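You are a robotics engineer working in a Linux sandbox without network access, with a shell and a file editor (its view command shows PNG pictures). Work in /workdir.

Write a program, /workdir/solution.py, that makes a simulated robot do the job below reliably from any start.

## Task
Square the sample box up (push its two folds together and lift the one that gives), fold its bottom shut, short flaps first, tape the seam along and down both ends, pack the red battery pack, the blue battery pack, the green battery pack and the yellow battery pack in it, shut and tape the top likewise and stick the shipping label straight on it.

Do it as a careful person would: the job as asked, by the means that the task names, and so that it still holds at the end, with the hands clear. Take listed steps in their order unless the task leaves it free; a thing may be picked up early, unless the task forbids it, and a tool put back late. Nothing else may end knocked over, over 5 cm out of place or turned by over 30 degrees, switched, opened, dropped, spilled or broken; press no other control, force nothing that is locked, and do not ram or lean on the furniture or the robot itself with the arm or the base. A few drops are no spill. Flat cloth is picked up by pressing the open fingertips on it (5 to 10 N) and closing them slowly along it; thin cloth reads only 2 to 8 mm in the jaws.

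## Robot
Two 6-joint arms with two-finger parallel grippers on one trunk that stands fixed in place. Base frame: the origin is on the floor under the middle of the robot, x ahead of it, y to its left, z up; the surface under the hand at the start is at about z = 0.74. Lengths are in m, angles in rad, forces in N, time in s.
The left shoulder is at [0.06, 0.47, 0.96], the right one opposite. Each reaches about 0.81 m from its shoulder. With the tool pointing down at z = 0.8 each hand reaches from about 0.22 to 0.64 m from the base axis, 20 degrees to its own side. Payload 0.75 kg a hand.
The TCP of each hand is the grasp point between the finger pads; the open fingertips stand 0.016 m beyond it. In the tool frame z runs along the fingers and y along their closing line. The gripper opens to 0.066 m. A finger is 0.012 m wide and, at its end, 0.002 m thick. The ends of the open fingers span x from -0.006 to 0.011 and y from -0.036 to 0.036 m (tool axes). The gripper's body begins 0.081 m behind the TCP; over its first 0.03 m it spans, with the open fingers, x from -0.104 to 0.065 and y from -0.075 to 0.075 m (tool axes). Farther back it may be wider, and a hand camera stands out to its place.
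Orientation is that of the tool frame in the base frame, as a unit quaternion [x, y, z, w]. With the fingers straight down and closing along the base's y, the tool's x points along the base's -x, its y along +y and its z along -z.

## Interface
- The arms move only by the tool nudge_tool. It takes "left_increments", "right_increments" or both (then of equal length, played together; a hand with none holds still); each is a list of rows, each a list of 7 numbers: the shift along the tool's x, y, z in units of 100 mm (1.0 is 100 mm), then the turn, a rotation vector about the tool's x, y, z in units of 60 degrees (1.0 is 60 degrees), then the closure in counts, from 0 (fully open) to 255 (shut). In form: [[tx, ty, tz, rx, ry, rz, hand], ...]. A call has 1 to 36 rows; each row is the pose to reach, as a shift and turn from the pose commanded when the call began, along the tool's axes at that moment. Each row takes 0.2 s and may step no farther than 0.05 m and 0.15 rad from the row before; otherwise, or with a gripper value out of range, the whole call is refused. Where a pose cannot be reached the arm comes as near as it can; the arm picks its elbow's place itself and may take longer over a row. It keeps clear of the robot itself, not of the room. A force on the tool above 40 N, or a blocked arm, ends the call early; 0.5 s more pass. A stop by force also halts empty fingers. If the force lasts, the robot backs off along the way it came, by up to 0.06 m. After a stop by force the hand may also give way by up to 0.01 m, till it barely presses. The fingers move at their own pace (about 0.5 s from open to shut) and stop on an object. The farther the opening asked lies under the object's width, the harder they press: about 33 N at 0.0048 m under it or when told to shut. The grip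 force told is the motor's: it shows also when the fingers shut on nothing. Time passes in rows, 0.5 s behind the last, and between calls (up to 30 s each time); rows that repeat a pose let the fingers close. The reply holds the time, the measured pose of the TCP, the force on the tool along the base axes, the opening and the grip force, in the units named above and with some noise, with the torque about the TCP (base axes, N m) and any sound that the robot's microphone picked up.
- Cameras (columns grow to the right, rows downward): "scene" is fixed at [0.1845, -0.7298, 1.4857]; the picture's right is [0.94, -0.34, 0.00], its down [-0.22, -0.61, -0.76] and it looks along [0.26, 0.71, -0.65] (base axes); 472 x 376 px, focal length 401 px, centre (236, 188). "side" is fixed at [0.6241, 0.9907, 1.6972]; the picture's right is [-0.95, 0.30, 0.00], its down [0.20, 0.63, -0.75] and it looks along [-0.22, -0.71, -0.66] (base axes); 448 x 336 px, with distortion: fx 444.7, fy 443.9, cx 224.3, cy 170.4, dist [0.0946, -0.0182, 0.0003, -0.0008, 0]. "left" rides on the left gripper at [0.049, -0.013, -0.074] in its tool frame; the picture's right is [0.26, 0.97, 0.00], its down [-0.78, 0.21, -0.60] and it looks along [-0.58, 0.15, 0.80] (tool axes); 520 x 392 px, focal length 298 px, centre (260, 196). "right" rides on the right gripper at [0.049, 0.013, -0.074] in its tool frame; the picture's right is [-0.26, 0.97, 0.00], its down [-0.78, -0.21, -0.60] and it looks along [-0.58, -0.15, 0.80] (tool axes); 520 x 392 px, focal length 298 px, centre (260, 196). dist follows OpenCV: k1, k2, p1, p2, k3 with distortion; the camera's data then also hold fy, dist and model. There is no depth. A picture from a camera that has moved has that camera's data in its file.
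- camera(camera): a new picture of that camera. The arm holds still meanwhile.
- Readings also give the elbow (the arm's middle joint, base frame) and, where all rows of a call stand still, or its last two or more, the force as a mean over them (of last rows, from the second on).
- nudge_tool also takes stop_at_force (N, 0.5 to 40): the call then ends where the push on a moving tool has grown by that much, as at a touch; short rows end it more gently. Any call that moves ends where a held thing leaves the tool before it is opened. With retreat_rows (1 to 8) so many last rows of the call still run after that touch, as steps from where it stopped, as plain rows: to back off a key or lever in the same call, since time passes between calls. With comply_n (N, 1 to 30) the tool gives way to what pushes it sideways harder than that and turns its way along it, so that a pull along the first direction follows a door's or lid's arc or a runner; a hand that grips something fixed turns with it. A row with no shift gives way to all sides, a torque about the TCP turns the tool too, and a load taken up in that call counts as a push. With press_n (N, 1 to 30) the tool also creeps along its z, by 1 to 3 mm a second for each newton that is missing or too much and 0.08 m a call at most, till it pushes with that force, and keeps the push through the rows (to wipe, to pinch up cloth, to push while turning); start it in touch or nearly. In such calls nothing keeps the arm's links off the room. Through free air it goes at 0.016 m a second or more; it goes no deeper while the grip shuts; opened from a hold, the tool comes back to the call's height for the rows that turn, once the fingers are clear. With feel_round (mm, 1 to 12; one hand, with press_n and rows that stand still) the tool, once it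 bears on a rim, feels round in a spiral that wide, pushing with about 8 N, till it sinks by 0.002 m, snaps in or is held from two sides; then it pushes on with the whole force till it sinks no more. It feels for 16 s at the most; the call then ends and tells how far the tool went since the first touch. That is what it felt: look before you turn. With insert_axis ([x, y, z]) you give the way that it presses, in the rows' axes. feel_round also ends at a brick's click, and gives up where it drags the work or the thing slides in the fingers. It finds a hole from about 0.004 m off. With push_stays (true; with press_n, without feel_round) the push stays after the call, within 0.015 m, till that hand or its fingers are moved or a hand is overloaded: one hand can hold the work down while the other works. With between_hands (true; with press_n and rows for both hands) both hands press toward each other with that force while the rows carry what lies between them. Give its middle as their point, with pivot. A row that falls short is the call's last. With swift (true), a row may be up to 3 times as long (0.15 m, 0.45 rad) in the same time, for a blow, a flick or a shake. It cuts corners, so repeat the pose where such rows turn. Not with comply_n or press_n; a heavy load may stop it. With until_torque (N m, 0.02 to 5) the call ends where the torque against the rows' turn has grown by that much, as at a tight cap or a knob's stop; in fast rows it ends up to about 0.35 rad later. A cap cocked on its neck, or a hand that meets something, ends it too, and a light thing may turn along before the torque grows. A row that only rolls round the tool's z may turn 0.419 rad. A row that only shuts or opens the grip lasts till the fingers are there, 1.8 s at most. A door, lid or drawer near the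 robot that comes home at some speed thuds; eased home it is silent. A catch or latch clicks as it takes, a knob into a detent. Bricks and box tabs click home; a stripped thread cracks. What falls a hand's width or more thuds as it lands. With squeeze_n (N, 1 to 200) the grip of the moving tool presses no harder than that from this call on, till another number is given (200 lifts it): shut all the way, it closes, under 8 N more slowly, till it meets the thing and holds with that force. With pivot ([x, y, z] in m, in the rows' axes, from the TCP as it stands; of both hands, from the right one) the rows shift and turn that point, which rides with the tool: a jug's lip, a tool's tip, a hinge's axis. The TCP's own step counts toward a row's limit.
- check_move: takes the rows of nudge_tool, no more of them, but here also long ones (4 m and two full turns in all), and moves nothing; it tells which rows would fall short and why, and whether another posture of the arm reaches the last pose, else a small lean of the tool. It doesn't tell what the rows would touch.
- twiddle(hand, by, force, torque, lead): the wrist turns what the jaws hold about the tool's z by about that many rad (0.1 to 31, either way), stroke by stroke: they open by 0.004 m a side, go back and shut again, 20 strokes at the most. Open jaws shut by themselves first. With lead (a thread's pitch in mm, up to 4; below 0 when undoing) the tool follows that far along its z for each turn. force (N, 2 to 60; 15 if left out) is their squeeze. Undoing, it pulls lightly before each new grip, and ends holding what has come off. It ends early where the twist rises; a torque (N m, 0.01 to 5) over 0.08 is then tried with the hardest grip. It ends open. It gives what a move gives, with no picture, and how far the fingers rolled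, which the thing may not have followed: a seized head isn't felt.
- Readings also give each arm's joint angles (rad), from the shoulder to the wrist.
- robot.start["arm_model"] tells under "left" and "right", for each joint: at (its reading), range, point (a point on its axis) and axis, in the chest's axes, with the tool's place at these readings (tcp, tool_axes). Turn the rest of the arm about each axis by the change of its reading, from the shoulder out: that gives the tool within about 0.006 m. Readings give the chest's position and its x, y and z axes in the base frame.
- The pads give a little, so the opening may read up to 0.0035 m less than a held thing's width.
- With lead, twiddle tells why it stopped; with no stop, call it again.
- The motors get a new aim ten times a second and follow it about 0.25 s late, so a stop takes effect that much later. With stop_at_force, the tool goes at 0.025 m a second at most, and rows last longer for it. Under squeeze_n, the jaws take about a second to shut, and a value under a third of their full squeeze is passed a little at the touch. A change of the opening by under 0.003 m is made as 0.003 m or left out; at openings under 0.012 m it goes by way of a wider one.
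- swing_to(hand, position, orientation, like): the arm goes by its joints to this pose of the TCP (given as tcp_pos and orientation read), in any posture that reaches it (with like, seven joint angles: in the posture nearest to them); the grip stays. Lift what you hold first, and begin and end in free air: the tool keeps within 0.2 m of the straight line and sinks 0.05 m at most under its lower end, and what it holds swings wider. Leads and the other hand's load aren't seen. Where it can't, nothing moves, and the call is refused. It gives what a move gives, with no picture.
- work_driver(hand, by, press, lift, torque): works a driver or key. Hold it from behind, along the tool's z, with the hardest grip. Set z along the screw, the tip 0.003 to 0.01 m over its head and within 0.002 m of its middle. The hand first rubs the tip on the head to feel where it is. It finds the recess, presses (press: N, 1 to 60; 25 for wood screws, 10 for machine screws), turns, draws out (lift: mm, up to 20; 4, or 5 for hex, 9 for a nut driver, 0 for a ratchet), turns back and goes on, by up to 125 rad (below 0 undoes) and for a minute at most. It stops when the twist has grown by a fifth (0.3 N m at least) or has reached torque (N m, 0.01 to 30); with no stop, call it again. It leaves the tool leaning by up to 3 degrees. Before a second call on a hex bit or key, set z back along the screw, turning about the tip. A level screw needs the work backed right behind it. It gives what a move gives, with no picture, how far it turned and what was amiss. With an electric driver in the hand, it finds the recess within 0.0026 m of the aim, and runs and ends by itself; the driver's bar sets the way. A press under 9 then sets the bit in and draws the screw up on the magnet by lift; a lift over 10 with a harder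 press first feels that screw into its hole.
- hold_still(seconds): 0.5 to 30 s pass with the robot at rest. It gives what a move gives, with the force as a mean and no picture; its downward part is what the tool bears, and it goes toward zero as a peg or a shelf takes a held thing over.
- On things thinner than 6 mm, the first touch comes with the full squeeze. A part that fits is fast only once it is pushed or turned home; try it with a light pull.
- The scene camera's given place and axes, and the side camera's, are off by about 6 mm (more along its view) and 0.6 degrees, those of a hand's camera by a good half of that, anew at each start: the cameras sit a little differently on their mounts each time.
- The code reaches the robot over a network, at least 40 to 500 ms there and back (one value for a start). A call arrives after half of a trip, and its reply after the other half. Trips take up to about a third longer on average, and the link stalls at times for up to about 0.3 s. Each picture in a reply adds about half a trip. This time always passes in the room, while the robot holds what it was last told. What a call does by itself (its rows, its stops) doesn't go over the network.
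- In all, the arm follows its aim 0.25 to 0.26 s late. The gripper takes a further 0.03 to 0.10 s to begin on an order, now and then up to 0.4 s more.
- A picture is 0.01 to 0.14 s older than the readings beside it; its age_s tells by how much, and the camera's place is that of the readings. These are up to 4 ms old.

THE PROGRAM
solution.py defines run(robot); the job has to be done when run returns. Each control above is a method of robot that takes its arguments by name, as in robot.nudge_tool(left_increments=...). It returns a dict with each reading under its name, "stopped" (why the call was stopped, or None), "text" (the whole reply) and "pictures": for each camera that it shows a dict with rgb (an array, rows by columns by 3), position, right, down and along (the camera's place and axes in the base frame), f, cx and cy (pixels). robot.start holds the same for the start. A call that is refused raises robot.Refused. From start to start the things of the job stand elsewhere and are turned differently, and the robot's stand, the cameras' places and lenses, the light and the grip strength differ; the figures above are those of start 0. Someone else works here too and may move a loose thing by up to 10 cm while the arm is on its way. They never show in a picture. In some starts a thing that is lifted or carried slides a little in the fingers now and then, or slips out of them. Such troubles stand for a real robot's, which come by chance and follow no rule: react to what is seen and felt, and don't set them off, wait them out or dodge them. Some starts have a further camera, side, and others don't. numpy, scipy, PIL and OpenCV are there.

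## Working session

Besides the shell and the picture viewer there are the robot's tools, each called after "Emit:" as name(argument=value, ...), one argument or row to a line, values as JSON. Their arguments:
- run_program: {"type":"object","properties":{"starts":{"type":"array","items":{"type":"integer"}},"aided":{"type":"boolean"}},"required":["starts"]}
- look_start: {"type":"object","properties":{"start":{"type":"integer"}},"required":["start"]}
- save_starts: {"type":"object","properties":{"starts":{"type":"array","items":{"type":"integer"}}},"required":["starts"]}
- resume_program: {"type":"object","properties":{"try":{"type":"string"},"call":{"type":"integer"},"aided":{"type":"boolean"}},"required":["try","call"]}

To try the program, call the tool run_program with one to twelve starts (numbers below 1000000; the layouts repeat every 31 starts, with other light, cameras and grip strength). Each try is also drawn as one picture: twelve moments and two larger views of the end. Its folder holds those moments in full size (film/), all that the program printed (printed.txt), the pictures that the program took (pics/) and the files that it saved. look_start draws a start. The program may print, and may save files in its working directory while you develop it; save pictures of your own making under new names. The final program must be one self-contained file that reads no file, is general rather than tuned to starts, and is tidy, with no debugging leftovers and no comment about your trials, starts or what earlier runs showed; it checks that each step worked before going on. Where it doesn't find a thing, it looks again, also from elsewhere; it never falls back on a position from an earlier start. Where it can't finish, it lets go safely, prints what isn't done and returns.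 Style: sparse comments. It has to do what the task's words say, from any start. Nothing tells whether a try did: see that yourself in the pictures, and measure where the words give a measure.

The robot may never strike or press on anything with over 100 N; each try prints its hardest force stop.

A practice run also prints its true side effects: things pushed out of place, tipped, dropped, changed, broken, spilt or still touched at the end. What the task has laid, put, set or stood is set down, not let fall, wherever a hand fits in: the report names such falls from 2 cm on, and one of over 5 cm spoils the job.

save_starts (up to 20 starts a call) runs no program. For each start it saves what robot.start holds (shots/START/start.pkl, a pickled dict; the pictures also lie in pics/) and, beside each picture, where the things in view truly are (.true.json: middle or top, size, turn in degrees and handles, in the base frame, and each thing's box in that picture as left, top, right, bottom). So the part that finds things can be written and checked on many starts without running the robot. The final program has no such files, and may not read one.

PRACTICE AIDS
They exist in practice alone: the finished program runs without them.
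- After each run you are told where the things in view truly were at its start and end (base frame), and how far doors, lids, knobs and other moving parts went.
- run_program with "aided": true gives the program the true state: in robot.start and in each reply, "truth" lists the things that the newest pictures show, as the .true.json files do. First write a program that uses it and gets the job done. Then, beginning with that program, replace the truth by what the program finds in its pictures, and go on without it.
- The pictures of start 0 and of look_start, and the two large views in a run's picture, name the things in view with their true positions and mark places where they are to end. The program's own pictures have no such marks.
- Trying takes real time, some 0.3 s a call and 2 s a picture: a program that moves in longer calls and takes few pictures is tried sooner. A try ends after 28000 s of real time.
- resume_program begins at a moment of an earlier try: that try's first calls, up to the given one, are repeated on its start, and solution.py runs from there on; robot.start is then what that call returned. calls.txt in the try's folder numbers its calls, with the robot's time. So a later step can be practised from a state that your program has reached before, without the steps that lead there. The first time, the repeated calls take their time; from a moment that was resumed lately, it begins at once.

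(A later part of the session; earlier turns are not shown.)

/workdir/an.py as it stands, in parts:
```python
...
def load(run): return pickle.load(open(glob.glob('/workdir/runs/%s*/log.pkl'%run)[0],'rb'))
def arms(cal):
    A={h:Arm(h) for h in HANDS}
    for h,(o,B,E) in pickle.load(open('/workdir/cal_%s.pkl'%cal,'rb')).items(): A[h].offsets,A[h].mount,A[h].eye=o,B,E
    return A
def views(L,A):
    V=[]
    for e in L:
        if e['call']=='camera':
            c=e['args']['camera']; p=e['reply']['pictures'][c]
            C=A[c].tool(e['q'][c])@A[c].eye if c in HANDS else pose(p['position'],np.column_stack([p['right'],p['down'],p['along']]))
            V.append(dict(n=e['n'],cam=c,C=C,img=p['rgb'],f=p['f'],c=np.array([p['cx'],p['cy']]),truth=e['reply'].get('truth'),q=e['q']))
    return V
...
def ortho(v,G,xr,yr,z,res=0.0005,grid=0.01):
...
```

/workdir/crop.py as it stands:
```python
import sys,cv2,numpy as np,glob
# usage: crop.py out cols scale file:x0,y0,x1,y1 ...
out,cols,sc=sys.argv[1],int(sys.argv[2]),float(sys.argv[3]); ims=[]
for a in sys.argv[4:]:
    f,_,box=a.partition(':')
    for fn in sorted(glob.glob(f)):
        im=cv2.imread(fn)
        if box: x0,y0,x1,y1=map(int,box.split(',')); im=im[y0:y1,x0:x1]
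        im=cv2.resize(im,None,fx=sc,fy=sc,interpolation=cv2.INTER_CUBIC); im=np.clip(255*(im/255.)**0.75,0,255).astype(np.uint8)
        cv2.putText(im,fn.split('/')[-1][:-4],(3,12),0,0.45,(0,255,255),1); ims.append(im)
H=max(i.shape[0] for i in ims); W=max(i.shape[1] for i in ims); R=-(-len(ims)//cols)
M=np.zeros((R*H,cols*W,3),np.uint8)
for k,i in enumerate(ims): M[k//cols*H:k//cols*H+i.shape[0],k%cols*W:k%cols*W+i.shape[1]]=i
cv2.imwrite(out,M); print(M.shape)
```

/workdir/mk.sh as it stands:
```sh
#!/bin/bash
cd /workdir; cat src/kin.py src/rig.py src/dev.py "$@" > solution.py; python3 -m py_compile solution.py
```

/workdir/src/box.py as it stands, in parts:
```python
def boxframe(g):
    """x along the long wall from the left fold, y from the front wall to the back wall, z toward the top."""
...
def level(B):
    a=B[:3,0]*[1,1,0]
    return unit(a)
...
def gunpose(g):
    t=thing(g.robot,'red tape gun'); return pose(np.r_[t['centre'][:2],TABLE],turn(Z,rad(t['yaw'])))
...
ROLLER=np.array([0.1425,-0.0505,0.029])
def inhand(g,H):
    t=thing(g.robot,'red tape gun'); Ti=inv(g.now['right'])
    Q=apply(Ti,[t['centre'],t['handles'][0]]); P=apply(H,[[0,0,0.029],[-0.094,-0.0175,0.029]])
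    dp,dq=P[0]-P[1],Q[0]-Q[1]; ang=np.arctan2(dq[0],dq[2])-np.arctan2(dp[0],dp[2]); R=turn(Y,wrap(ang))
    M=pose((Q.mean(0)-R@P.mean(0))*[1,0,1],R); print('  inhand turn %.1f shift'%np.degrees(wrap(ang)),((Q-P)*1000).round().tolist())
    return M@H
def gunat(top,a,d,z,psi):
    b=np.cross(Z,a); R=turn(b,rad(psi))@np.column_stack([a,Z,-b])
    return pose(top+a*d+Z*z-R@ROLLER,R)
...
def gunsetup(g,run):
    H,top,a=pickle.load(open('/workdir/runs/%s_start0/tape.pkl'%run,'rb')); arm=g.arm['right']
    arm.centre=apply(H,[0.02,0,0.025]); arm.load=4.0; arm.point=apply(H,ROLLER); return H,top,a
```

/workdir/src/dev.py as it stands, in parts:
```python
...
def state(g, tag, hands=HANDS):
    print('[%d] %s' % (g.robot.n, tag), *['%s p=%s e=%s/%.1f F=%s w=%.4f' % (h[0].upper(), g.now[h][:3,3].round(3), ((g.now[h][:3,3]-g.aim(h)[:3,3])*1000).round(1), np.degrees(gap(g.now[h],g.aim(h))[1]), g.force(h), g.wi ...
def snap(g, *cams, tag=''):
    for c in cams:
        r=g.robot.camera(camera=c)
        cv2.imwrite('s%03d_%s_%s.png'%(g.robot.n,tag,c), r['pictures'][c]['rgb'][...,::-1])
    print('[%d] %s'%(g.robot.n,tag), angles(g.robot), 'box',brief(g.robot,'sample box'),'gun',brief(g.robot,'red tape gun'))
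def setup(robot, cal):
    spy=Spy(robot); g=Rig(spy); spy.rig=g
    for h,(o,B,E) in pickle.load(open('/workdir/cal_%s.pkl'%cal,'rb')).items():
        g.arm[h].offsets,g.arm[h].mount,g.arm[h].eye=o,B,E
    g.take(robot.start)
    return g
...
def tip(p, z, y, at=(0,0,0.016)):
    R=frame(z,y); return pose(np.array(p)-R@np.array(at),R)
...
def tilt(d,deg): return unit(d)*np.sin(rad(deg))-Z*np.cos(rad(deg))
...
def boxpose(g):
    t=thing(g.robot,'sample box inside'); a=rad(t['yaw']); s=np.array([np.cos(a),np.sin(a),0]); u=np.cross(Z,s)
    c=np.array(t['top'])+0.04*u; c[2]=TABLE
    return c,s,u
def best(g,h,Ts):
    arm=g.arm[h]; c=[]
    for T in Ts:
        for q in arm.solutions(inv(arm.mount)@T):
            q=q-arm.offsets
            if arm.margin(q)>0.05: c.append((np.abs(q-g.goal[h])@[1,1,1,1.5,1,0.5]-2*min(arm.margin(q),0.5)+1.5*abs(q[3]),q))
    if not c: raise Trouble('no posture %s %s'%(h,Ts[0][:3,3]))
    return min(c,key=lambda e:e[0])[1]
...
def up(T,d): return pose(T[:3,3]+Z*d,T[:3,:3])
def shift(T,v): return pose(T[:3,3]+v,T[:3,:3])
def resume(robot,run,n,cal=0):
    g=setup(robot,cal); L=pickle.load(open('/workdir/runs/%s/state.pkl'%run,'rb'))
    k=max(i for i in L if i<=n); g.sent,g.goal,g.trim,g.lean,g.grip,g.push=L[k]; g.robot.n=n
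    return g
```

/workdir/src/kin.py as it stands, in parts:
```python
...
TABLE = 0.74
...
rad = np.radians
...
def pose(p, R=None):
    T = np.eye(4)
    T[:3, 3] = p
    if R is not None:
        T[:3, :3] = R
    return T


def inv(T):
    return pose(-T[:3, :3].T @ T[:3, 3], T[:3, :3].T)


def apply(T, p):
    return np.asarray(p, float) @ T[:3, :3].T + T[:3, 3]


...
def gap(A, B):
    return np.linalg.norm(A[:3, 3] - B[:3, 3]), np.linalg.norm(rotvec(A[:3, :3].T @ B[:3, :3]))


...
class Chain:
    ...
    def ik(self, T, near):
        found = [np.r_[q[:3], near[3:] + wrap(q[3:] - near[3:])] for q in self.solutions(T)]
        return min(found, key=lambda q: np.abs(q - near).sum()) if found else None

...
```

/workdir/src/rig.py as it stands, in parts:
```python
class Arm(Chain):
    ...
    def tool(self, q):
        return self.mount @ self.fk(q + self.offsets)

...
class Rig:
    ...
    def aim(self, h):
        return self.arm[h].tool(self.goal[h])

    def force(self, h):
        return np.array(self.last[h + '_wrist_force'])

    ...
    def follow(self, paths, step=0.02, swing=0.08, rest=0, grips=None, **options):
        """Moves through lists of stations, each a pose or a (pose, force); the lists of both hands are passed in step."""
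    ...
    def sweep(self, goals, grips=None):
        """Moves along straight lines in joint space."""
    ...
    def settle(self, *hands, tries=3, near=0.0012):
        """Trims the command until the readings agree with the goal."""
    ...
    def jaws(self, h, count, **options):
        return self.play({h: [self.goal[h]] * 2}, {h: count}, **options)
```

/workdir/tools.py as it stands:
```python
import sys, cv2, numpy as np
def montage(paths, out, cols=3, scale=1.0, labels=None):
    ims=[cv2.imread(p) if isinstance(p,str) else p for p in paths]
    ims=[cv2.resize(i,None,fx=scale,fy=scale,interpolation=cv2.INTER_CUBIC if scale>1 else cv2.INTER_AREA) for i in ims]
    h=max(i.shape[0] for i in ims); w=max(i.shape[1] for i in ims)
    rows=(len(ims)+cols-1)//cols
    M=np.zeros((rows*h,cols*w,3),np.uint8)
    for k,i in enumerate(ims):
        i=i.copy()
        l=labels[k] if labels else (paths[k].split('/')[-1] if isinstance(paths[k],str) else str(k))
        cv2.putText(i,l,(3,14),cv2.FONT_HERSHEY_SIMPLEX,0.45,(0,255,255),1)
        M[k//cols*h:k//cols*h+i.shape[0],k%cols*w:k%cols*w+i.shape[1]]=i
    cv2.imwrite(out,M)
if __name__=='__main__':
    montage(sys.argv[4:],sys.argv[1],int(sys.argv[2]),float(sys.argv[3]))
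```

View /workdir/v/a.png

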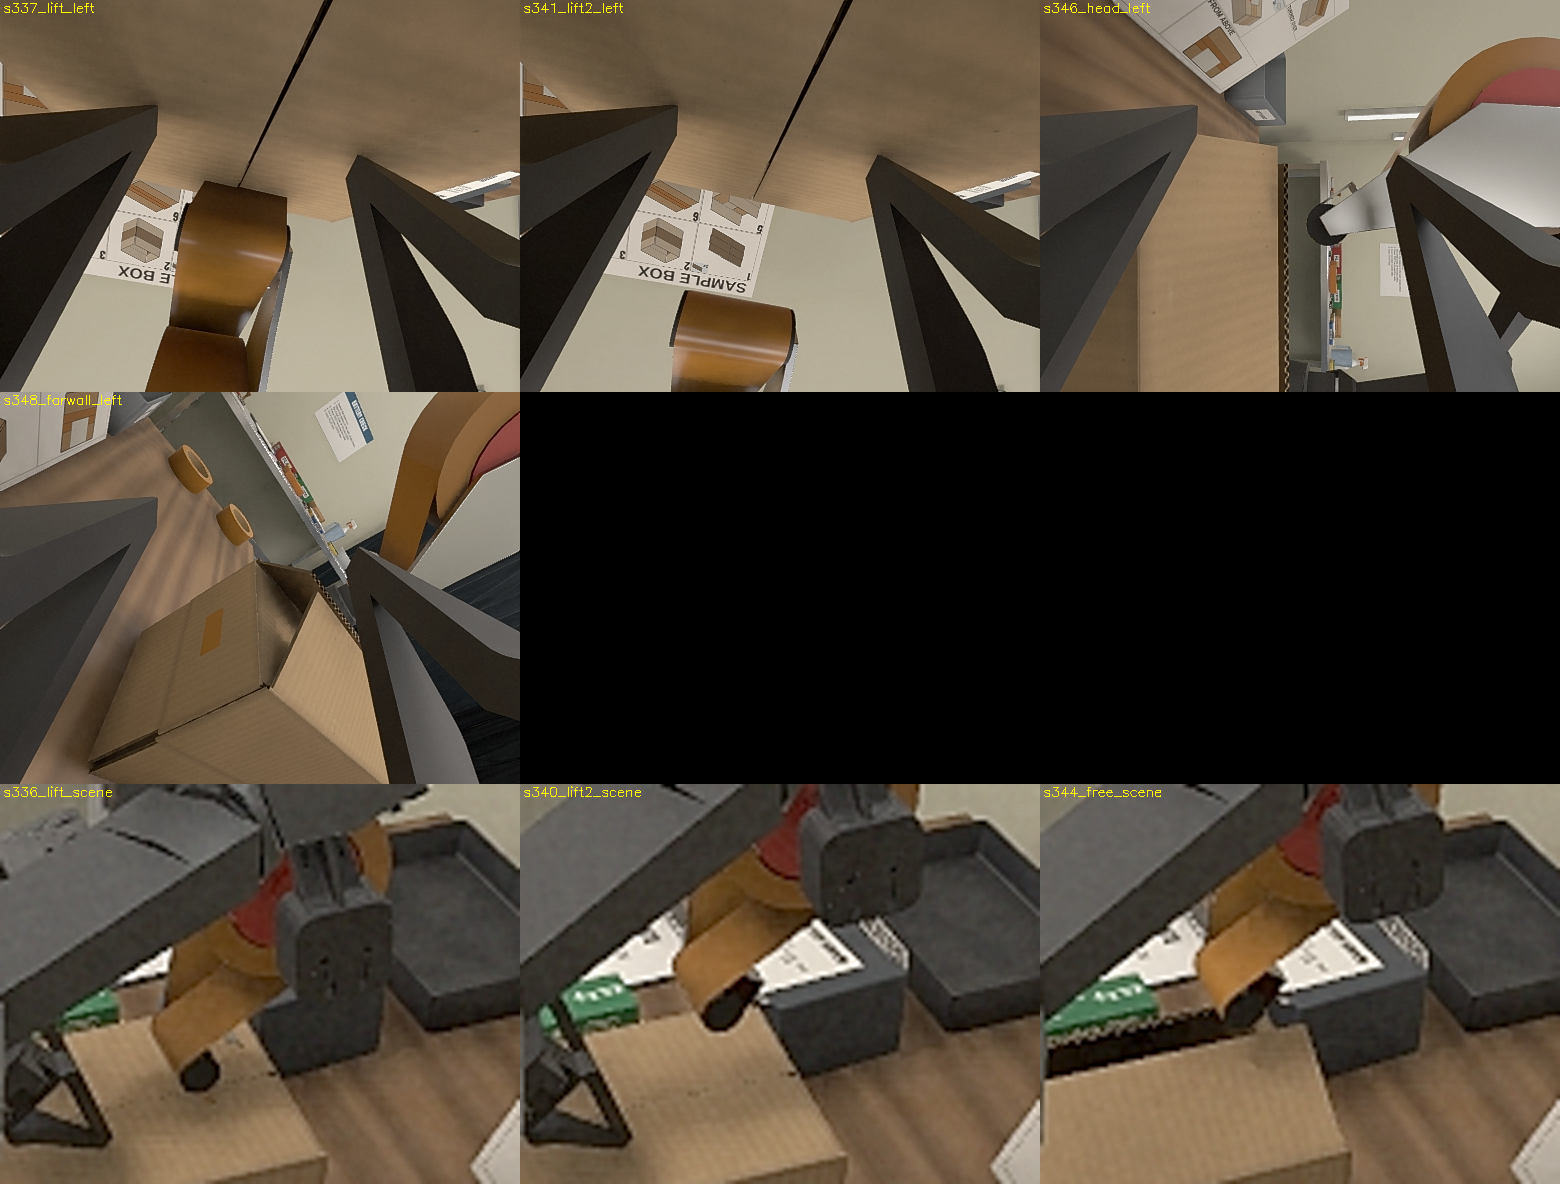

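```bash
cd /workdir; python3 - <<'E'
exec(open('an.py').read())
A=arms(0); L=load('024'); V=views(L,A); v=[x for x in V if x['n']==348][0]
w=[t for t in v['truth'] if t['name']=='sample box right wall'][0]; print(w)
a=np.array([np.cos(rad(-2.6)),np.sin(rad(-2.6)),0]); b=np.cross(Z,a)
G=pose(np.r_[w['centre'][:2],TABLE+0.166+0.0018]+a*0.0018,np.column_stack([b,Z,a]))
cv2.imwrite('v/b.png',ortho(v,G,(-0.09,0.09),(-0.11,0.02),0,res=0.0003))
L=load('022'); H,top,a=pickle.load(open('runs/022_start0/tape.pkl','rb')); b=np.cross(Z,a)
for e in L:
    if e['call']=='nudge_tool' or 1:
        r=e['reply']
        if 'right_tcp_pos' not in r: continue
        q=A['right'].ik(pose(r['right_tcp_pos'],Rot.from_quat(r['right_orientation']).as_matrix()),e['q']['right'])
        p=apply(A['right'].tool(q)@H,[0.1425,-0.0505,0.029])-top
        print(e['n'],round(r['time'],1),(np.array([p@a,p@b,p[2]])*1000).round(1),r['right_wrist_force'],r['right_wrist_torque'],r['right_width'],r.get('right_mean force'))
E
python3 crop.py v/c.png 1 2.4 runs/024_start0/s337_lift_left.png:140,160,330,340; python3 -c "
import cv2,numpy as np
a=cv2.imread('v/b.png');b=cv2.imread('v/c.png');cv2.imwrite('v/a.png',np.hstack([a[:432],b[:432]]))"
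```

```text
{'name': 'sample box right wall', 'centre': [0.508, -0.042, 0.861], 'moves': 'turns', 'axis': [0.0, 0.0, 1.0], 'pivot': [0.503, -0.117, 0.861], 'now': 87.4, 'shut_open': [90.0, 0.0]}
314 789.6 [134.8  -2.1 -37.5] [0.9, 1.2, -3.7] [0.02, 0.13, 0.01] 0.0218 None
315 790.9 [134.4  -1.4 -46.7] [-5.3, -3.0, -5.3] [-0.01, 0.11, -0.04] 0.0218 None
316 792.1 [138.2   1.9 -41.8] [-5.4, -2.9, -4.4] [0.0, 0.12, 0.01] 0.0218 None
317 793.4 [140.3   0.7 -40. ] [-5.2, -3.1, -6.2] [-0.04, 0.07, -0.07] 0.0218 None
320 797.3 [126.9  -0.4 -44.9] [7.7, 1.8, -3.5] [-0.05, -0.46, -0.02] 0.0218 [8.24, 2.81, -4.16]
322 800.0 [125.8   1.1 -23.5] [6.4, 2.0, -4.5] [-0.06, -0.2, 0.05] 0.0218 None
323 801.8 [125.8   1.8 -10.8] [2.7, -0.4, -6.4] [0.04, -0.53, -0.08] 0.0218 None
324 803.4 [121.    3.8   1.7] [0.0, -1.1, -5.6] [0.05, -0.16, 0.0] 0.0218 None
327 807.1 [109.4   1.9   9.6] [6.7, 2.9, 0.0] [0.07, 0.16, 0.01] 0.0218 None
328 809.1 [87.3  1.2 10.6] [4.9, 2.5, 1.0] [-0.11, 0.11, 0.05] 0.0218 None
329 811.0 [67.3  1.2 10.2] [4.6, 2.6, -0.5] [-0.1, 0.11, 0.02] 0.0218 None
330 812.8 [47.7  1.8 10.3] [4.7, 2.7, 0.4] [-0.1, 0.12, 0.04] 0.0218 None
(432, 456, 3)
```

View /workdir/v/a.png

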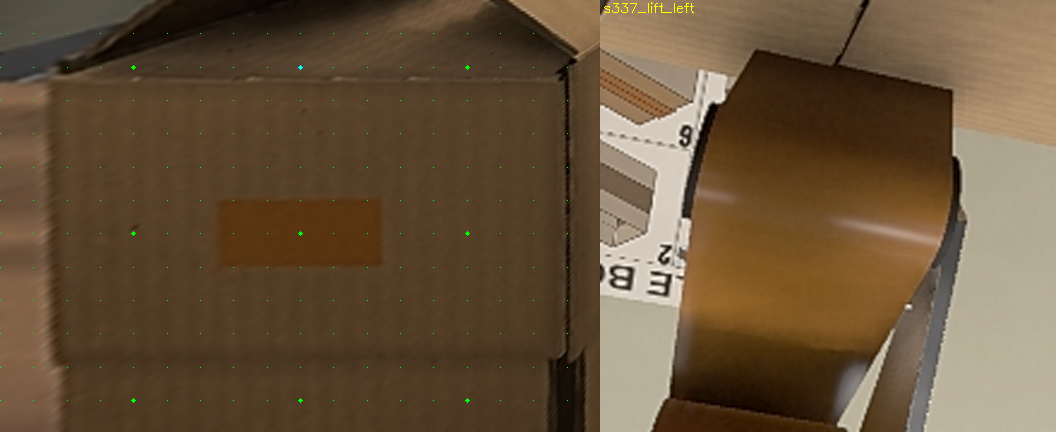

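```bash
cd /workdir; cat > src/e19.py <<'E'
def main(robot):
    g=resume(robot,'022_start0',319); h='right'; H,top,a=gunsetup(g,'022')
    P=lambda d,z,psi: gunat(top,a,d,z,psi)@inv(H)
    g.follow({h:[P(0.16,0.02,80),shift(P(0.15,0.04,60),-Y*0.15)]})
    for y,psi,F in ((-0.20,45,3),(-0.26,45,8),(-0.32,85,3),(-0.38,85,12)):
        Q=lambda d,z,p=psi: gunat(np.array([0.5,y,TABLE]),X,d,z+0.012,p)@inv(H)
        g.follow({h:[Q(0.03,0.08),Q(0.03,0.012)]}); g.settle(h,tries=2); f0=g.force(h); t0=np.array(g.last['right_wrist_torque'])
        g.follow({h:[Q(0.03,0),(Q(0.03,0),-F*Z)]},step=0.004,rest=1); print('--',psi,F,g.force(h)-f0,g.last['right_wrist_torque']-t0)
        for d in (0.0,-0.04):
            g.follow({h:(Q(d,0),-F*Z-X*1)},step=0.005); print(d,g.force(h)-f0,g.last['right_wrist_torque']-t0,(apply(g.now[h]@H,ROLLER)-[0.5,y,TABLE+0.012])*1000,g.width[h])
        for z in (0.03,0.06,0.09,0.12,0.15):
            g.follow({h:Q(-0.04,z)},step=0.015)
        print('lifted',g.robot.n)
    g.follow({h:gunat(np.array([0.5,-0.5,TABLE]),X,0,0.25,45)@inv(H)}); snap(g,'scene','side',tag='strips'); inhand(g,H)
E
./mk.sh src/box.py src/e19.py
```

```text
(no output)
```

Emit:
resume_program(
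  try="022_start0",
  call=319,
  aided=true,
)

```text
start 0: the program ran to its end; ended at 884 s after 48 calls; force stops 0; side effects: order back bottom is still touched; order front bottom is still touched; order gun is still touched; picture: runs/025_start0/film.png
truly, at the start (base frame, m): sample box middle [0.406, -0.097, 0.742], turned -71.0 degrees; battery pack middle [0.334, 0.134, 0.75], turned 167.0 degrees; sample box inside top [0.368, -0.11, 0.818], turned -71.0 degrees; battery pack middle [0.301, 0.311, 0.75], turned -67.0 degrees; battery pack middle [0.473, 0.112, 0.75], turned 18.0 degrees; battery pack middle [0.46, 0.237, 0.75], turned 10.0 degrees; shipping label middle [0.607, 0.198, 0.815], turned -85.0 degrees; sample box left bottom flap middle [0.319, -0.09, 0.748], turned to 0.0 degrees (shut 90.0, open 0.0); sample box front bottom flap middle [0.327, -0.124, 0.742], turned to 0.0 degrees (shut 90.0, open 0.0); sample box left wall middle [0.395, -0.064, 0.748], turned to 2.0 degrees (shut 90.0, open 0.0); sample box left top flap middle [0.47, -0.038, 0.748], turned to 0.0 degrees (shut 90.0, open 0.0); clipboard middle [0.5, 0.375, 0.746], turned -88.0 degrees; sample box back bottom flap middle [0.375, -0.266, 0.751], turned to 0.0 degrees (shut 90.0, open 0.0); sample box front top flap middle [0.485, -0.07, 0.742], turned to 0.0 degrees (shut 90.0, open 0.0); sample box back wall middle [0.454, -0.239, 0.751], turned to 178.0 degrees (shut 90.0, open 0.0); label feeder middle [0.633, 0.2, 0.777], turned -85.0 degrees
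truly, at the end (base frame, m): sample box middle [0.399, -0.124, 0.861], turned -1.0 degrees; battery pack middle [0.299, 0.316, 0.77], turned 113.0 degrees; sample box inside top [0.401, -0.047, 0.901], turned -1.0 degrees; battery pack middle [0.301, 0.311, 0.75], turned -67.0 degrees; battery pack middle [0.457, 0.247, 0.77], turned 1.0 degrees; battery pack middle [0.459, 0.238, 0.75], turned 9.0 degrees; shipping label middle [0.607, 0.198, 0.815], turned -85.0 degrees; sample box front bottom flap middle [0.4, -0.085, 0.908], turned to 89.2 degrees (shut 90.0, open 0.0); sample box back bottom flap middle [0.408, -0.008, 0.907], turned to 90.3 degrees (shut 90.0, open 0.0); sample box left bottom flap middle [0.33, -0.047, 0.903], turned to 90.0 degrees (shut 90.0, open 0.0); sample box right bottom flap middle [0.478, -0.047, 0.903], turned to 90.0 degrees (shut 90.0, open 0.0); sample box back wall middle [0.408, 0.03, 0.861], turned to 92.6 degrees (shut 90.0, open 0.0); red tape gun middle [0.456, -0.548, 1.09], turned -50.0 degrees; sample box left wall middle [0.292, -0.045, 0.861], turned to 87.4 degrees (shut 90.0, open 0.0); sample box right wall middle [0.516, -0.049, 0.861], turned to 87.4 degrees (shut 90.0, open 0.0); sample box front top flap middle [0.399, -0.124, 0.778], turned to 0.1 degrees (shut 90.0, open 0.0)
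truly, parts that move: sample box left bottom flap turns from 90 (shut) to 0 (open) degrees: 0 at the start, 0 to 90 on the way, 90 at the end; sample box front bottom flap turns from 90 (shut) to 0 (open) degrees: 0 at the start, 0 to 89.2 on the way, 89.2 at the end; sample box left wall turns from 90 (shut) to 0 (open) degrees: 2 at the start, 2 to 87.4 on the way, 87.4 at the end; sample box left top flap turns from 90 (shut) to 0 (open) degrees: 0 at the start, 0 to 0 on the way, 0 at the end; sample box back bottom flap turns from 90 (shut) to 0 (open) degrees: 0 at the start, 0 to 90.3 on the way, 90.3 at the end; sample box front top flap turns from 90 (shut) to 0 (open) degrees: 0 at the start, 0 to 0.4 on the way, 0.1 at the end; sample box back wall turns from 90 (shut) to 0 (open) degrees: 178 at the start, 92.6 to 178 on the way, 92.6 at the end; sample box right bottom flap turns from 90 (shut) to 0 (open) degrees: 90 at the start, 90 to 90 on the way, 90 at the end
-- 45 3 [-0.8  0.5  7.5] [ 0.01 -0.5   0.  ]
0.0 [0.  1.1 5. ] [-0.04 -0.48 -0.01] [-0.3875 -0.2505  2.2888] 0.0247
-0.04 [-0.7  1.1  5.7] [-0.03 -0.55  0.05] [-39.6439  -0.6445   2.5884] 0.0247
lifted 331
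-- 45 8 [3.1 0.8 0.8] [-0.16 -0.35  0.11]
0.0 [ 4.8 -0.7 -1.9] [-0.34 -0.1  -0.09] [-11.311   -6.7237 -15.1607] 0.0269
-0.04 [ 5.  -0.5 -1.7] [-0.35 -0.08 -0.08] [-51.8746  -6.6851 -15.467 ] 0.0269
lifted 342
-- 85 3 [-0.3  1.2  1.9] [-0.07 -0.12  0.13]
0.0 [ 5.5 -0.5 -4.5] [ 0.2  -0.29  0.27] [-4.5968 -2.7615 -5.3013] 0.0216
-0.04 [ 5.  -0.6 -5.7] [ 0.29 -0.23  0.25] [-46.2578  -2.4489  -5.2442] 0.0216
lifted 353
-- 85 12 [-1.   0.5 -2.2] [-0.01 -0.06  0.05]
0.0 [  2.7  -2.4 -10. ] [ 0.41 -0.05  0.02] [-12.8103 -10.3612 -20.5137] 0.0216
-0.04 [  0.9  -1.5 -10.4] [ 0.46 -0.04  0.02] [-55.7293 -10.3182 -19.6111] 0.0216
lifted 364
[367] strips bbf=90 bw=93 fbf=89 ftf=0 lbf=90 lw=87 rbf=90 rw=87 box ([0.399, -0.124, 0.861], -1.0, 90) gun ([0.456, -0.548, 1.09], -50.0, 63)
  inhand turn -38.3 shift [[-51.0, -2.0, -24.0], [-43.0, -1.0, 37.0]]
```

```bash
cd /workdir; cat >> src/box.py <<'E'
def takegun(g,t=28,x=-0.030,z=0.005):
    h='right'; arm=g.arm[h]; back=pose([0,0,-0.06])
    for k in range(3):
        G=gunpose(g); L=tip([x,-0.017,z],tilt(X,t),Y,(0.003,0,0.016)); T=G@L; H=inv(L)
        if k==0: g.sweep({h:best(g,h,[up(T@back,0.08)])},{h:60})
        g.follow({h:T@back}); g.settle(h); g.follow({h:T},step=0.01); g.settle(h); g.jaws(h,255); state(g,'gun',[h])
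        arm.centre=apply(H,[0.02,0,0.025]); arm.load=4.0
        g.follow({h:up(T,0.05)},step=0.008,rest=3); snap(g,'right',tag='lifted'); H2=inhand(g,H)
        if gap(H,H2)[0]<0.009: break
        g.follow({h:G@inv(H2)},step=0.008); arm.load=0; g.jaws(h,60); g.follow({h:g.aim(h)@back}); snap(g,'right',tag='put')
    arm.point=apply(H2,ROLLER); return H2,T
E
cat > src/e20.py <<'E'
def main(robot):
    g=setup(robot,0); h='right'; snap(g,'side','scene',tag='a'); c,s,u=boxpose(g)
    g.follow({'right':tip([0.35,-0.4,1.0],-Z,Y)})
    L=lambda z: tip(c-s*0.07+Z*z,tilt(-Y,35),Y,(0.003,0,0.016))
    g.sweep({'left':L(0.08)},{'left':255}); g.follow({'left':[L(0.01),(L(0.008),-12*Z)]},step=0.008)
    H,T=takegun(g); g.follow({h:up(T,0.15)})
    pickle.dump((H,c,u),open('tape.pkl','wb'))
    g.follow({h:gunat(c+s*0.2,u,0.1,0.12,30)@inv(H)}); snap(g,'side',tag='ready'); H=inhand(g,H)
    for y,d0,psi,F in ((0.23,0.09,20,1),(0.23,-0.02,20,3),(0.17,0.09,45,1),(0.17,-0.02,45,3.5),(0.11,0.09,85,2),(0.11,-0.02,85,7)):
        Q=lambda d,z,p=psi: gunat(c+s*y+Z*(0.0072+0.0053*y/0.26),u,d0+d,z+0.012,p)@inv(H)
        g.follow({h:[Q(0,0.08),Q(0,0.012)]}); g.settle(h,tries=2); f0=g.force(h); t0=np.array(g.last['right_wrist_torque'])
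        g.follow({h:[Q(0,0),(Q(0,0),-F*Z)]},step=0.004,rest=1); print('--',psi,F,g.force(h)-f0,g.last['right_wrist_torque']-t0)
        g.follow({h:(Q(-0.06,0),-F*Z-u*1)},step=0.005); print(g.force(h)-f0,g.last['right_wrist_torque']-t0,g.width[h])
        for z in (0.03,0.06,0.09,0.12,0.15):
            g.follow({h:Q(-0.06,z)},step=0.015)
        print('lifted',g.robot.n); snap(g,'side',tag='t'); H=inhand(g,H)
    g.follow({h:gunat(np.array([0.5,-0.5,TABLE]),X,0,0.25,45)@inv(H)}); snap(g,'scene','side',tag='strips'); inhand(g,H)
E
./mk.sh src/box.py src/e20.py
```

```text
(no output)
```

Emit:
run_program(
  starts=[0],
  aided=true,
)

```text
start 0: the program ran to its end; ended at 164 s after 89 calls; force stops 0; side effects: order left is still touched; order gun is still touched; picture: runs/026_start0/film.png
truly, at the start (base frame, m): sample box middle [0.406, -0.097, 0.742], turned -71.0 degrees; battery pack middle [0.334, 0.134, 0.75], turned 167.0 degrees; sample box inside top [0.368, -0.11, 0.818], turned -71.0 degrees; battery pack middle [0.301, 0.311, 0.75], turned -67.0 degrees; battery pack middle [0.473, 0.112, 0.75], turned 18.0 degrees; battery pack middle [0.46, 0.237, 0.75], turned 10.0 degrees; shipping label middle [0.607, 0.198, 0.815], turned -85.0 degrees; sample box left bottom flap middle [0.319, -0.09, 0.748], turned to 0.0 degrees (shut 90.0, open 0.0); sample box front bottom flap middle [0.327, -0.124, 0.742], turned to 0.0 degrees (shut 90.0, open 0.0); sample box left wall middle [0.395, -0.064, 0.748], turned to 2.0 degrees (shut 90.0, open 0.0); sample box left top flap middle [0.47, -0.038, 0.748], turned to 0.0 degrees (shut 90.0, open 0.0); clipboard middle [0.5, 0.375, 0.746], turned -88.0 degrees; sample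 box back bottom flap middle [0.375, -0.266, 0.751], turned to 0.0 degrees (shut 90.0, open 0.0); sample box front top flap middle [0.485, -0.07, 0.742], turned to 0.0 degrees (shut 90.0, open 0.0); sample box back wall middle [0.454, -0.239, 0.751], turned to 178.0 degrees (shut 90.0, open 0.0); label feeder middle [0.633, 0.2, 0.777], turned -85.0 degrees
truly, at the end (base frame, m): sample box middle [0.406, -0.098, 0.742], turned -71.0 degrees; battery pack middle [0.334, 0.134, 0.75], turned 167.0 degrees; sample box inside top [0.368, -0.111, 0.818], turned -71.0 degrees; battery pack middle [0.301, 0.311, 0.75], turned -67.0 degrees; battery pack middle [0.473, 0.112, 0.75], turned 18.0 degrees; battery pack middle [0.46, 0.237, 0.75], turned 10.0 degrees; shipping label middle [0.607, 0.198, 0.815], turned -85.0 degrees; sample box left wall middle [0.395, -0.065, 0.748], turned to 2.0 degrees (shut 90.0, open 0.0); red tape gun middle [0.435, -0.502, 1.121], turned 1.0 degrees; sample box left top flap middle [0.47, -0.039, 0.748], turned to 0.0 degrees (shut 90.0, open 0.0); sample box left bottom flap middle [0.319, -0.091, 0.748], turned to 0.0 degrees (shut 90.0, open 0.0); sample box front top flap middle [0.485, -0.071, 0.742], turned to 0.0 degrees (shut 90.0, open 0.0); sample box front bottom flap middle [0.327, -0.125, 0.742], turned to 0.1 degrees (shut 90.0, open 0.0); sample box back wall middle [0.455, -0.24, 0.751], turned to 178.0 degrees (shut 90.0, open 0.0); sample box back top flap middle [0.534, -0.213, 0.751], turned to 0.5 degrees (shut 90.0, open 0.0); sample box back bottom flap middle [0.375, -0.267, 0.751], turned to 0.5 degrees (shut 90.0, open 0.0)
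truly, parts that move: sample box left bottom flap turns from 90 (shut) to 0 (open) degrees: 0 at the start, 0 to 0 on the way, 0 at the end; sample box front bottom flap turns from 90 (shut) to 0 (open) degrees: 0 at the start, 0 to 0.1 on the way, 0.1 at the end; sample box left wall turns from 90 (shut) to 0 (open) degrees: 2 at the start, 2 to 2 on the way, 2 at the end; sample box left top flap turns from 90 (shut) to 0 (open) degrees: 0 at the start, 0 to 0 on the way, 0 at the end; sample box back bottom flap turns from 90 (shut) to 0 (open) degrees: 0 at the start, 0 to 0.5 on the way, 0.5 at the end; sample box front top flap turns from 90 (shut) to 0 (open) degrees: 0 at the start, 0 to 0 on the way, 0 at the end; sample box back wall turns from 90 (shut) to 0 (open) degrees: 178 at the start, 178 to 178 on the way, 178 at the end; sample box back top flap turns from 90 (shut) to 0 (open) degrees: 0 at the start, 0 to 0.6 on the way, 0.5 at the end
f=0 ftf=0 lbf=0 ltf=0 lw=2 box ([0.406, -0.097, 0.742], -71.0, 0) gun None
[15] gun R p=[ 0.412 -0.474  0.763] e=[ 5.4 -3.9  2.9]/1.4 F=[-0.1  0.2 11.4] w=0.0221
[17] lifted fbf=0 ftf=0 lbf=0 ltf=0 lw=2 rbf=-0 box ([0.406, -0.098, 0.742], -71.0, 0) gun ([0.44, -0.455, 0.808], 4.0, 2)
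  inhand turn 1.6 shift [[1.0, 3.0, 4.0], [-1.0, 2.0, 2.0]]
[20] ready btf=0 bw=178 fbf=0 ftf=0 lbf=0 ltf=0 lw=2 rw=2 box ([0.406, -0.098, 0.742], -71.0, 0) gun ([0.488, -0.3, 0.984], 17.0, 93)
  inhand turn 0.7 shift [[1.0, 0.0, -1.0], [-0.0, 0.0, -1.0]]
-- 20 1 [-1.5  0.9  3.7] [0.12 0.05 0.04]
[ 2.4  1.4 -0.5] [-0.06  0.12 -0.01] 0.0218
lifted 30
[31] t bbf=0 btf=0 bw=178 fbf=0 ftf=0 lbf=0 ltf=0 lw=2 box ([0.406, -0.098, 0.742], -71.0, 0) gun ([0.398, -0.342, 1.013], 20.0, 90)
  inhand turn -0.1 shift [[1.0, 0.0, -0.0], [0.0, -0.0, -0.0]]
-- 20 3 [-1.2 -0.2  4.1] [ 0.23 -0.67  0.06]
[9.5 3.2 3.1] [ 0.2  -0.74 -0.2 ] 0.0218
lifted 41
[42] t bbf=0 btf=0 bw=178 fbf=0 ftf=0 lbf=0 ltf=0 lw=2 box ([0.406, -0.098, 0.742], -71.0, 0) gun ([0.296, -0.382, 1.005], 19.0, 91)
  inhand turn 0.3 shift [[-1.0, -1.0, 1.0], [-1.0, -1.0, -0.0]]
-- 45 1 [-0.4 -0.7  0. ] [ 0.07 -0.12  0.01]
[ 1.5  0.7 -2.2] [ 0.   -0.2  -0.14] 0.0218
lifted 52
[53] t bbf=0 btf=0 bw=178 fbf=0 ftf=0 lbf=0 ltf=0 lw=2 box ([0.406, -0.098, 0.742], -71.0, 0) gun ([0.428, -0.272, 1.048], 19.0, 91)
  inhand turn 0.4 shift [[1.0, 0.0, -1.0], [1.0, -1.0, -1.0]]
-- 45 3.5 [-0.9  0.3  5.9] [ 0.09 -0.61  0.04]
[1.1 1.4 5.3] [ 0.06 -0.67 -0.12] 0.0218
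lifted 63
[64] t bbf=0 btf=0 bw=178 fbf=0 ftf=0 lbf=0 ltf=0 lw=2 box ([0.406, -0.098, 0.742], -71.0, 0) gun ([0.324, -0.309, 1.046], 19.0, 90)
  inhand turn -0.2 shift [[-1.0, -1.0, -0.0], [-1.0, -1.0, 0.0]]
-- 85 2 [1.5 0.  8.3] [-0.18  0.17  0.04]
[3.  1.1 3.8] [ 0.02 -0.04  0.06] 0.0218
lifted 74
[75] t bbf=0 btf=0 bw=178 fbf=0 ftf=0 lbf=0 ltf=0 lw=2 box ([0.406, -0.098, 0.742], -71.0, 0) gun ([0.502, -0.178, 1.051], 51.0, 93)
  inhand turn 3.4 shift [[-2.0, -1.0, 4.0], [-5.0, -1.0, -1.0]]
-- 85 7 [ 5.5 -1.   9.5] [-0.24  0.03  0.02]
[7.7 1.8 4.2] [ 0.07  0.08 -0.01] 0.0218
lifted 85
[86] t bbf=0 btf=0 bw=178 fbf=0 ftf=0 lbf=0 ltf=0 lw=2 box ([0.406, -0.098, 0.742], -71.0, 0) gun ([0.402, -0.216, 1.059], 16.0, 90)
  inhand turn -0.4 shift [[-1.0, -1.0, -0.0], [-1.0, -1.0, 0.0]]
[89] strips bbf=0 btf=0 bw=178 fbf=0 ftf=0 lbf=0 ltf=0 lw=2 box ([0.406, -0.098, 0.742], -71.0, 0) gun ([0.434, -0.502, 1.121], 1.0, 91)
  inhand turn 0.4 shift [[-1.0, -2.0, 1.0], [-2.0, -1.0, 1.0]]
```

```bash
cd /workdir; grep -c heard runs/026_start0/printed.txt; R=runs/026_start0; python3 crop.py v/a.png 2 3 "$R/s*strips_scene.png:130,130,350,290" "$R/s*strips_side.png:70,60,290,220"
```

```text
0
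(480, 1320, 3)
```

View /workdir/v/a.png

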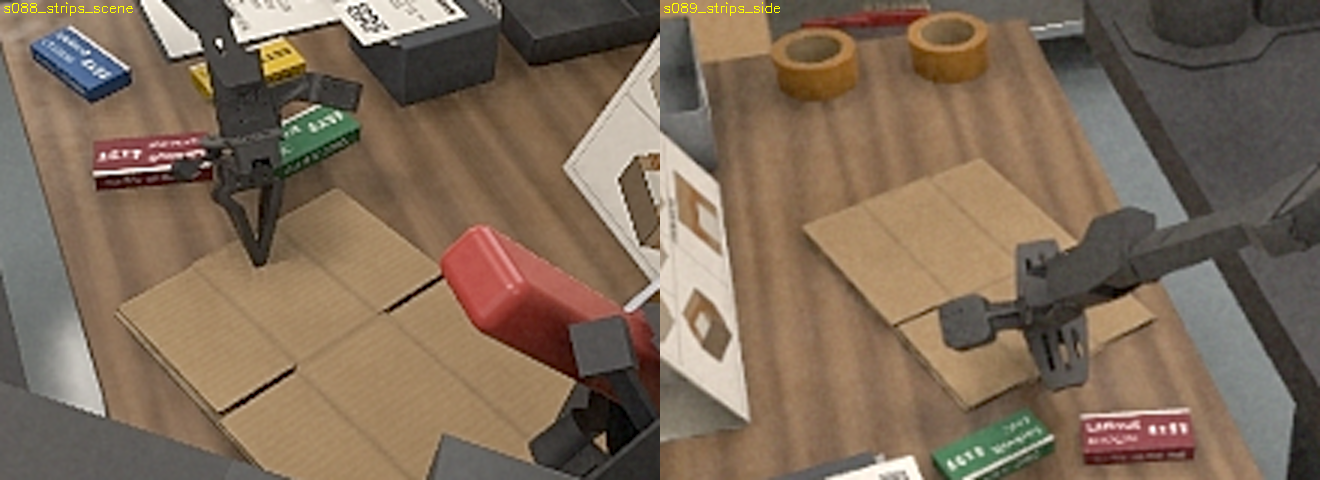

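```bash
cd /workdir; cat > src/e21.py <<'E'
def main(robot):
    g=resume(robot,'020_start0',280); h='right'; snap(g,'side','right',tag='a'); rim=TABLE+0.166
    B=boxframe(g); a=level(B); a=a if a[0]>0 else -a; b=np.cross(Z,a); top=np.r_[B[:2,3],rim+0.0018]
    H,T=takegun(g); g.follow({h:up(T,0.2)})
    P=lambda d,z,psi: gunat(top,a,d,z,psi)@inv(H)
    W=0.1136; r=0.012
    g.follow({h:[shift(P(0.15,0.04,45),-b*0.2),P(0.16,0.02,80),P(W+r+0.015,-0.04,85)]}); snap(g,'side',tag='before'); H=inhand(g,H)
    pickle.dump((H,top,a),open('tape.pkl','wb'))
    g.follow({h:P(W+r+0.012,-0.04,85)}); g.settle(h); snap(g,'side',tag='before')
    def rep(tag):
        p=apply(g.now[h]@H,ROLLER)-top; print(' ',g.robot.n,tag,(np.array([p@a,p@b,p[2]])*1000).round(1),g.force(h),g.last['right_wrist_torque'],g.width[h])
    rep('free'); F=6
    g.follow({h:[P(W+r,-0.04,85),(P(W+r,-0.04,85),-F*a)]},step=0.004,rest=2); rep('press')
    for z in (-0.025,-0.01,0.0):
        g.follow({h:(P(W+r,z,85),-F*a+Z*2)},step=0.002); rep('up')
    g.follow({h:[(P(W+r*np.cos(t),r*np.sin(t),85),-F*(a*np.cos(t)+Z*np.sin(t))+2*(Z*np.cos(t)-a*np.sin(t))) for t in (0.3,0.6,0.9,1.2,1.57)]},step=0.002); rep('over')
    for d in (0.09,0.06):
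        g.follow({h:(P(d,r,85),-F*Z-2*a)},step=0.003); rep('top')
    snap(g,'side','scene',tag='top'); inhand(g,H)
    for z in (0.03,0.045,0.06,0.075,0.09,0.11): g.follow({h:P(0.06,z,85)},step=0.005)
    snap(g,'side','scene',tag='lifted')
E
./mk.sh src/box.py src/e21.py
```

```text
(no output)
```

Emit:
resume_program(
  try="020_start0",
  call=280,
  aided=true,
)

```text
start 0: the program ran to its end; ended at 783 s after 38 calls; force stops 0; side effects: order back bottom is still touched; order front bottom is still touched; order gun is still touched; picture: runs/027_start0/film.png
truly, at the start (base frame, m): sample box middle [0.406, -0.097, 0.742], turned -71.0 degrees; battery pack middle [0.334, 0.134, 0.75], turned 167.0 degrees; sample box inside top [0.368, -0.11, 0.818], turned -71.0 degrees; battery pack middle [0.301, 0.311, 0.75], turned -67.0 degrees; battery pack middle [0.473, 0.112, 0.75], turned 18.0 degrees; battery pack middle [0.46, 0.237, 0.75], turned 10.0 degrees; shipping label middle [0.607, 0.198, 0.815], turned -85.0 degrees; sample box left bottom flap middle [0.319, -0.09, 0.748], turned to 0.0 degrees (shut 90.0, open 0.0); sample box front bottom flap middle [0.327, -0.124, 0.742], turned to 0.0 degrees (shut 90.0, open 0.0); sample box left wall middle [0.395, -0.064, 0.748], turned to 2.0 degrees (shut 90.0, open 0.0); sample box left top flap middle [0.47, -0.038, 0.748], turned to 0.0 degrees (shut 90.0, open 0.0); clipboard middle [0.5, 0.375, 0.746], turned -88.0 degrees; sample box back bottom flap middle [0.375, -0.266, 0.751], turned to 0.0 degrees (shut 90.0, open 0.0); sample box front top flap middle [0.485, -0.07, 0.742], turned to 0.0 degrees (shut 90.0, open 0.0); sample box back wall middle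 [0.454, -0.239, 0.751], turned to 178.0 degrees (shut 90.0, open 0.0); label feeder middle [0.633, 0.2, 0.777], turned -85.0 degrees
truly, at the end (base frame, m): sample box middle [0.399, -0.124, 0.861], turned -1.0 degrees; battery pack middle [0.299, 0.316, 0.77], turned 113.0 degrees; sample box inside top [0.4, -0.047, 0.901], turned -1.0 degrees; battery pack middle [0.301, 0.311, 0.75], turned -67.0 degrees; battery pack middle [0.457, 0.247, 0.77], turned 1.0 degrees; battery pack middle [0.459, 0.238, 0.75], turned 9.0 degrees; shipping label middle [0.607, 0.198, 0.815], turned -85.0 degrees; sample box front bottom flap middle [0.4, -0.086, 0.907], turned to 89.4 degrees (shut 90.0, open 0.0); sample box back bottom flap middle [0.408, -0.009, 0.907], turned to 90.3 degrees (shut 90.0, open 0.0); sample box left bottom flap middle [0.33, -0.047, 0.903], turned to 90.0 degrees (shut 90.0, open 0.0); red tape gun middle [0.499, -0.053, 1.168], turned 5.0 degrees; sample box right bottom flap middle [0.477, -0.047, 0.903], turned to 90.0 degrees (shut 90.0, open 0.0); sample box back wall middle [0.408, 0.03, 0.861], turned to 92.6 degrees (shut 90.0, open 0.0); sample box left wall middle [0.292, -0.045, 0.861], turned to 87.4 degrees (shut 90.0, open 0.0); sample box right wall middle [0.515, -0.049, 0.861], turned to 87.4 degrees (shut 90.0, open 0.0); sample box front top flap middle [0.399, -0.124, 0.778], turned to 0.3 degrees (shut 90.0, open 0.0)
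truly, parts that move: sample box left bottom flap turns from 90 (shut) to 0 (open) degrees: 0 at the start, 0 to 90 on the way, 90 at the end; sample box front bottom flap turns from 90 (shut) to 0 (open) degrees: 0 at the start, 0 to 89.4 on the way, 89.4 at the end; sample box left wall turns from 90 (shut) to 0 (open) degrees: 2 at the start, 2 to 87.4 on the way, 87.4 at the end; sample box left top flap turns from 90 (shut) to 0 (open) degrees: 0 at the start, 0 to 0 on the way, 0 at the end; sample box back bottom flap turns from 90 (shut) to 0 (open) degrees: 0 at the start, 0 to 90.3 on the way, 90.3 at the end; sample box front top flap turns from 90 (shut) to 0 (open) degrees: 0 at the start, 0 to 0.8 on the way, 0.3 at the end; sample box back wall turns from 90 (shut) to 0 (open) degrees: 178 at the start, 92.6 to 178 on the way, 92.6 at the end; sample box right bottom flap turns from 90 (shut) to 0 (open) degrees: 90 at the start, 90 to 90 on the way, 90 at the end
[282] a bbf=90 bw=93 fbf=89 ftf=1 lbf=90 lw=87 rbf=90 rw=87 box ([0.399, -0.125, 0.861], -1.0, 90) gun ([0.44, -0.45, 0.769], 6.0, 0)
box [ 0.4034 -0.048   0.8612] x [ 1.   -0.03 -0.  ] bottom [0. 0. 1.] res 0.0021 n=9
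[290] gun R p=[ 0.411 -0.469  0.763] e=[4.3 1.6 2. ]/0.9 F=[-2.6 -0.3 14.2] w=0.0221
[292] lifted bbf=90 bw=93 fbf=89 ftf=0 lbf=90 lw=87 rbf=90 rw=87 box ([0.399, -0.124, 0.861], -1.0, 90) gun ([0.442, -0.446, 0.807], 7.0, 3)
  inhand turn 2.0 shift [[-4.0, 2.0, 5.0], [-6.0, 2.0, 2.0]]
[296] before bbf=90 bw=93 fbf=89 ftf=0 lbf=90 lw=87 rbf=90 rw=87 box ([0.399, -0.124, 0.861], -1.0, 90) gun ([0.58, -0.048, 1.009], 6.0, 91)
  inhand turn 0.8 shift [[3.0, -1.0, -1.0], [1.0, -1.0, -2.0]]
[301] before bbf=90 bw=93 fbf=89 ftf=0 lbf=90 lw=87 rbf=90 rw=87 box ([0.399, -0.124, 0.861], -1.0, 90) gun ([0.577, -0.053, 1.022], 8.0, 91)
  301 free [136.8   2.6 -33.5] [ 3.9  2.4 -3.4] [-0.01, 0.09, -0.05] 0.0218
   [302] heard: rip
  302 press [118.3  -1.2 -36.6] [ 8.7  1.  -3.9] [-0.12, -0.88, -0.05] 0.0221
   [303] heard: rip
  303 up [116.    0.9 -17.2] [ 4.7 -1.8 -6.5] [0.01, -0.87, -0.06] 0.0221
  304 up [115.1   1.9  -1.4] [ 2.5 -2.3 -5.5] [-0.05, -0.73, -0.01] 0.0221
   [305] heard: rip
  305 up [100.2  12.8  13.4] [-3.6 -3.1 -3.2] [-0.07, -0.19, 0.03] 0.0221
  306 over [93.8  7.9 13. ] [4.9 3.1 2.1] [-0.02, 0.34, -0.02] 0.0218
   [307] heard: rip
  307 top [82.9 -0.1 13.1] [5.1 3.2 1.4] [-0.06, 0.1, 0.0] 0.0218
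   [308] heard: rip
  308 top [52.1  0.3 13.4] [4.9 2.3 1. ] [-0.08, 0.12, 0.02] 0.0218
[310] top bbf=90 bw=93 fbf=89 ftf=0 lbf=90 lw=87 rbf=90 rw=87 box ([0.399, -0.124, 0.861], -1.0, 90) gun ([0.497, -0.052, 1.066], 6.0, 91)
  inhand turn 0.3 shift [[-1.0, -1.0, -0.0], [-2.0, -2.0, -0.0]]
   [316] heard: snap
[318] lifted bbf=90 bw=93 fbf=89 ftf=0 lbf=90 lw=87 rbf=90 rw=87 box ([0.399, -0.124, 0.861], -1.0, 90) gun ([0.499, -0.053, 1.168], 5.0, 91)
```

```bash
cd /workdir; R=runs/027_start0; python3 crop.py v/a.png 4 4 "$R/s310*scene.png:215,115,310,205" "$R/s318*scene.png:215,115,310,205" "$R/s309*side.png:115,85,210,175" "$R/s317*side.png:115,85,210,175"
```

```text
(360, 1520, 3)
```

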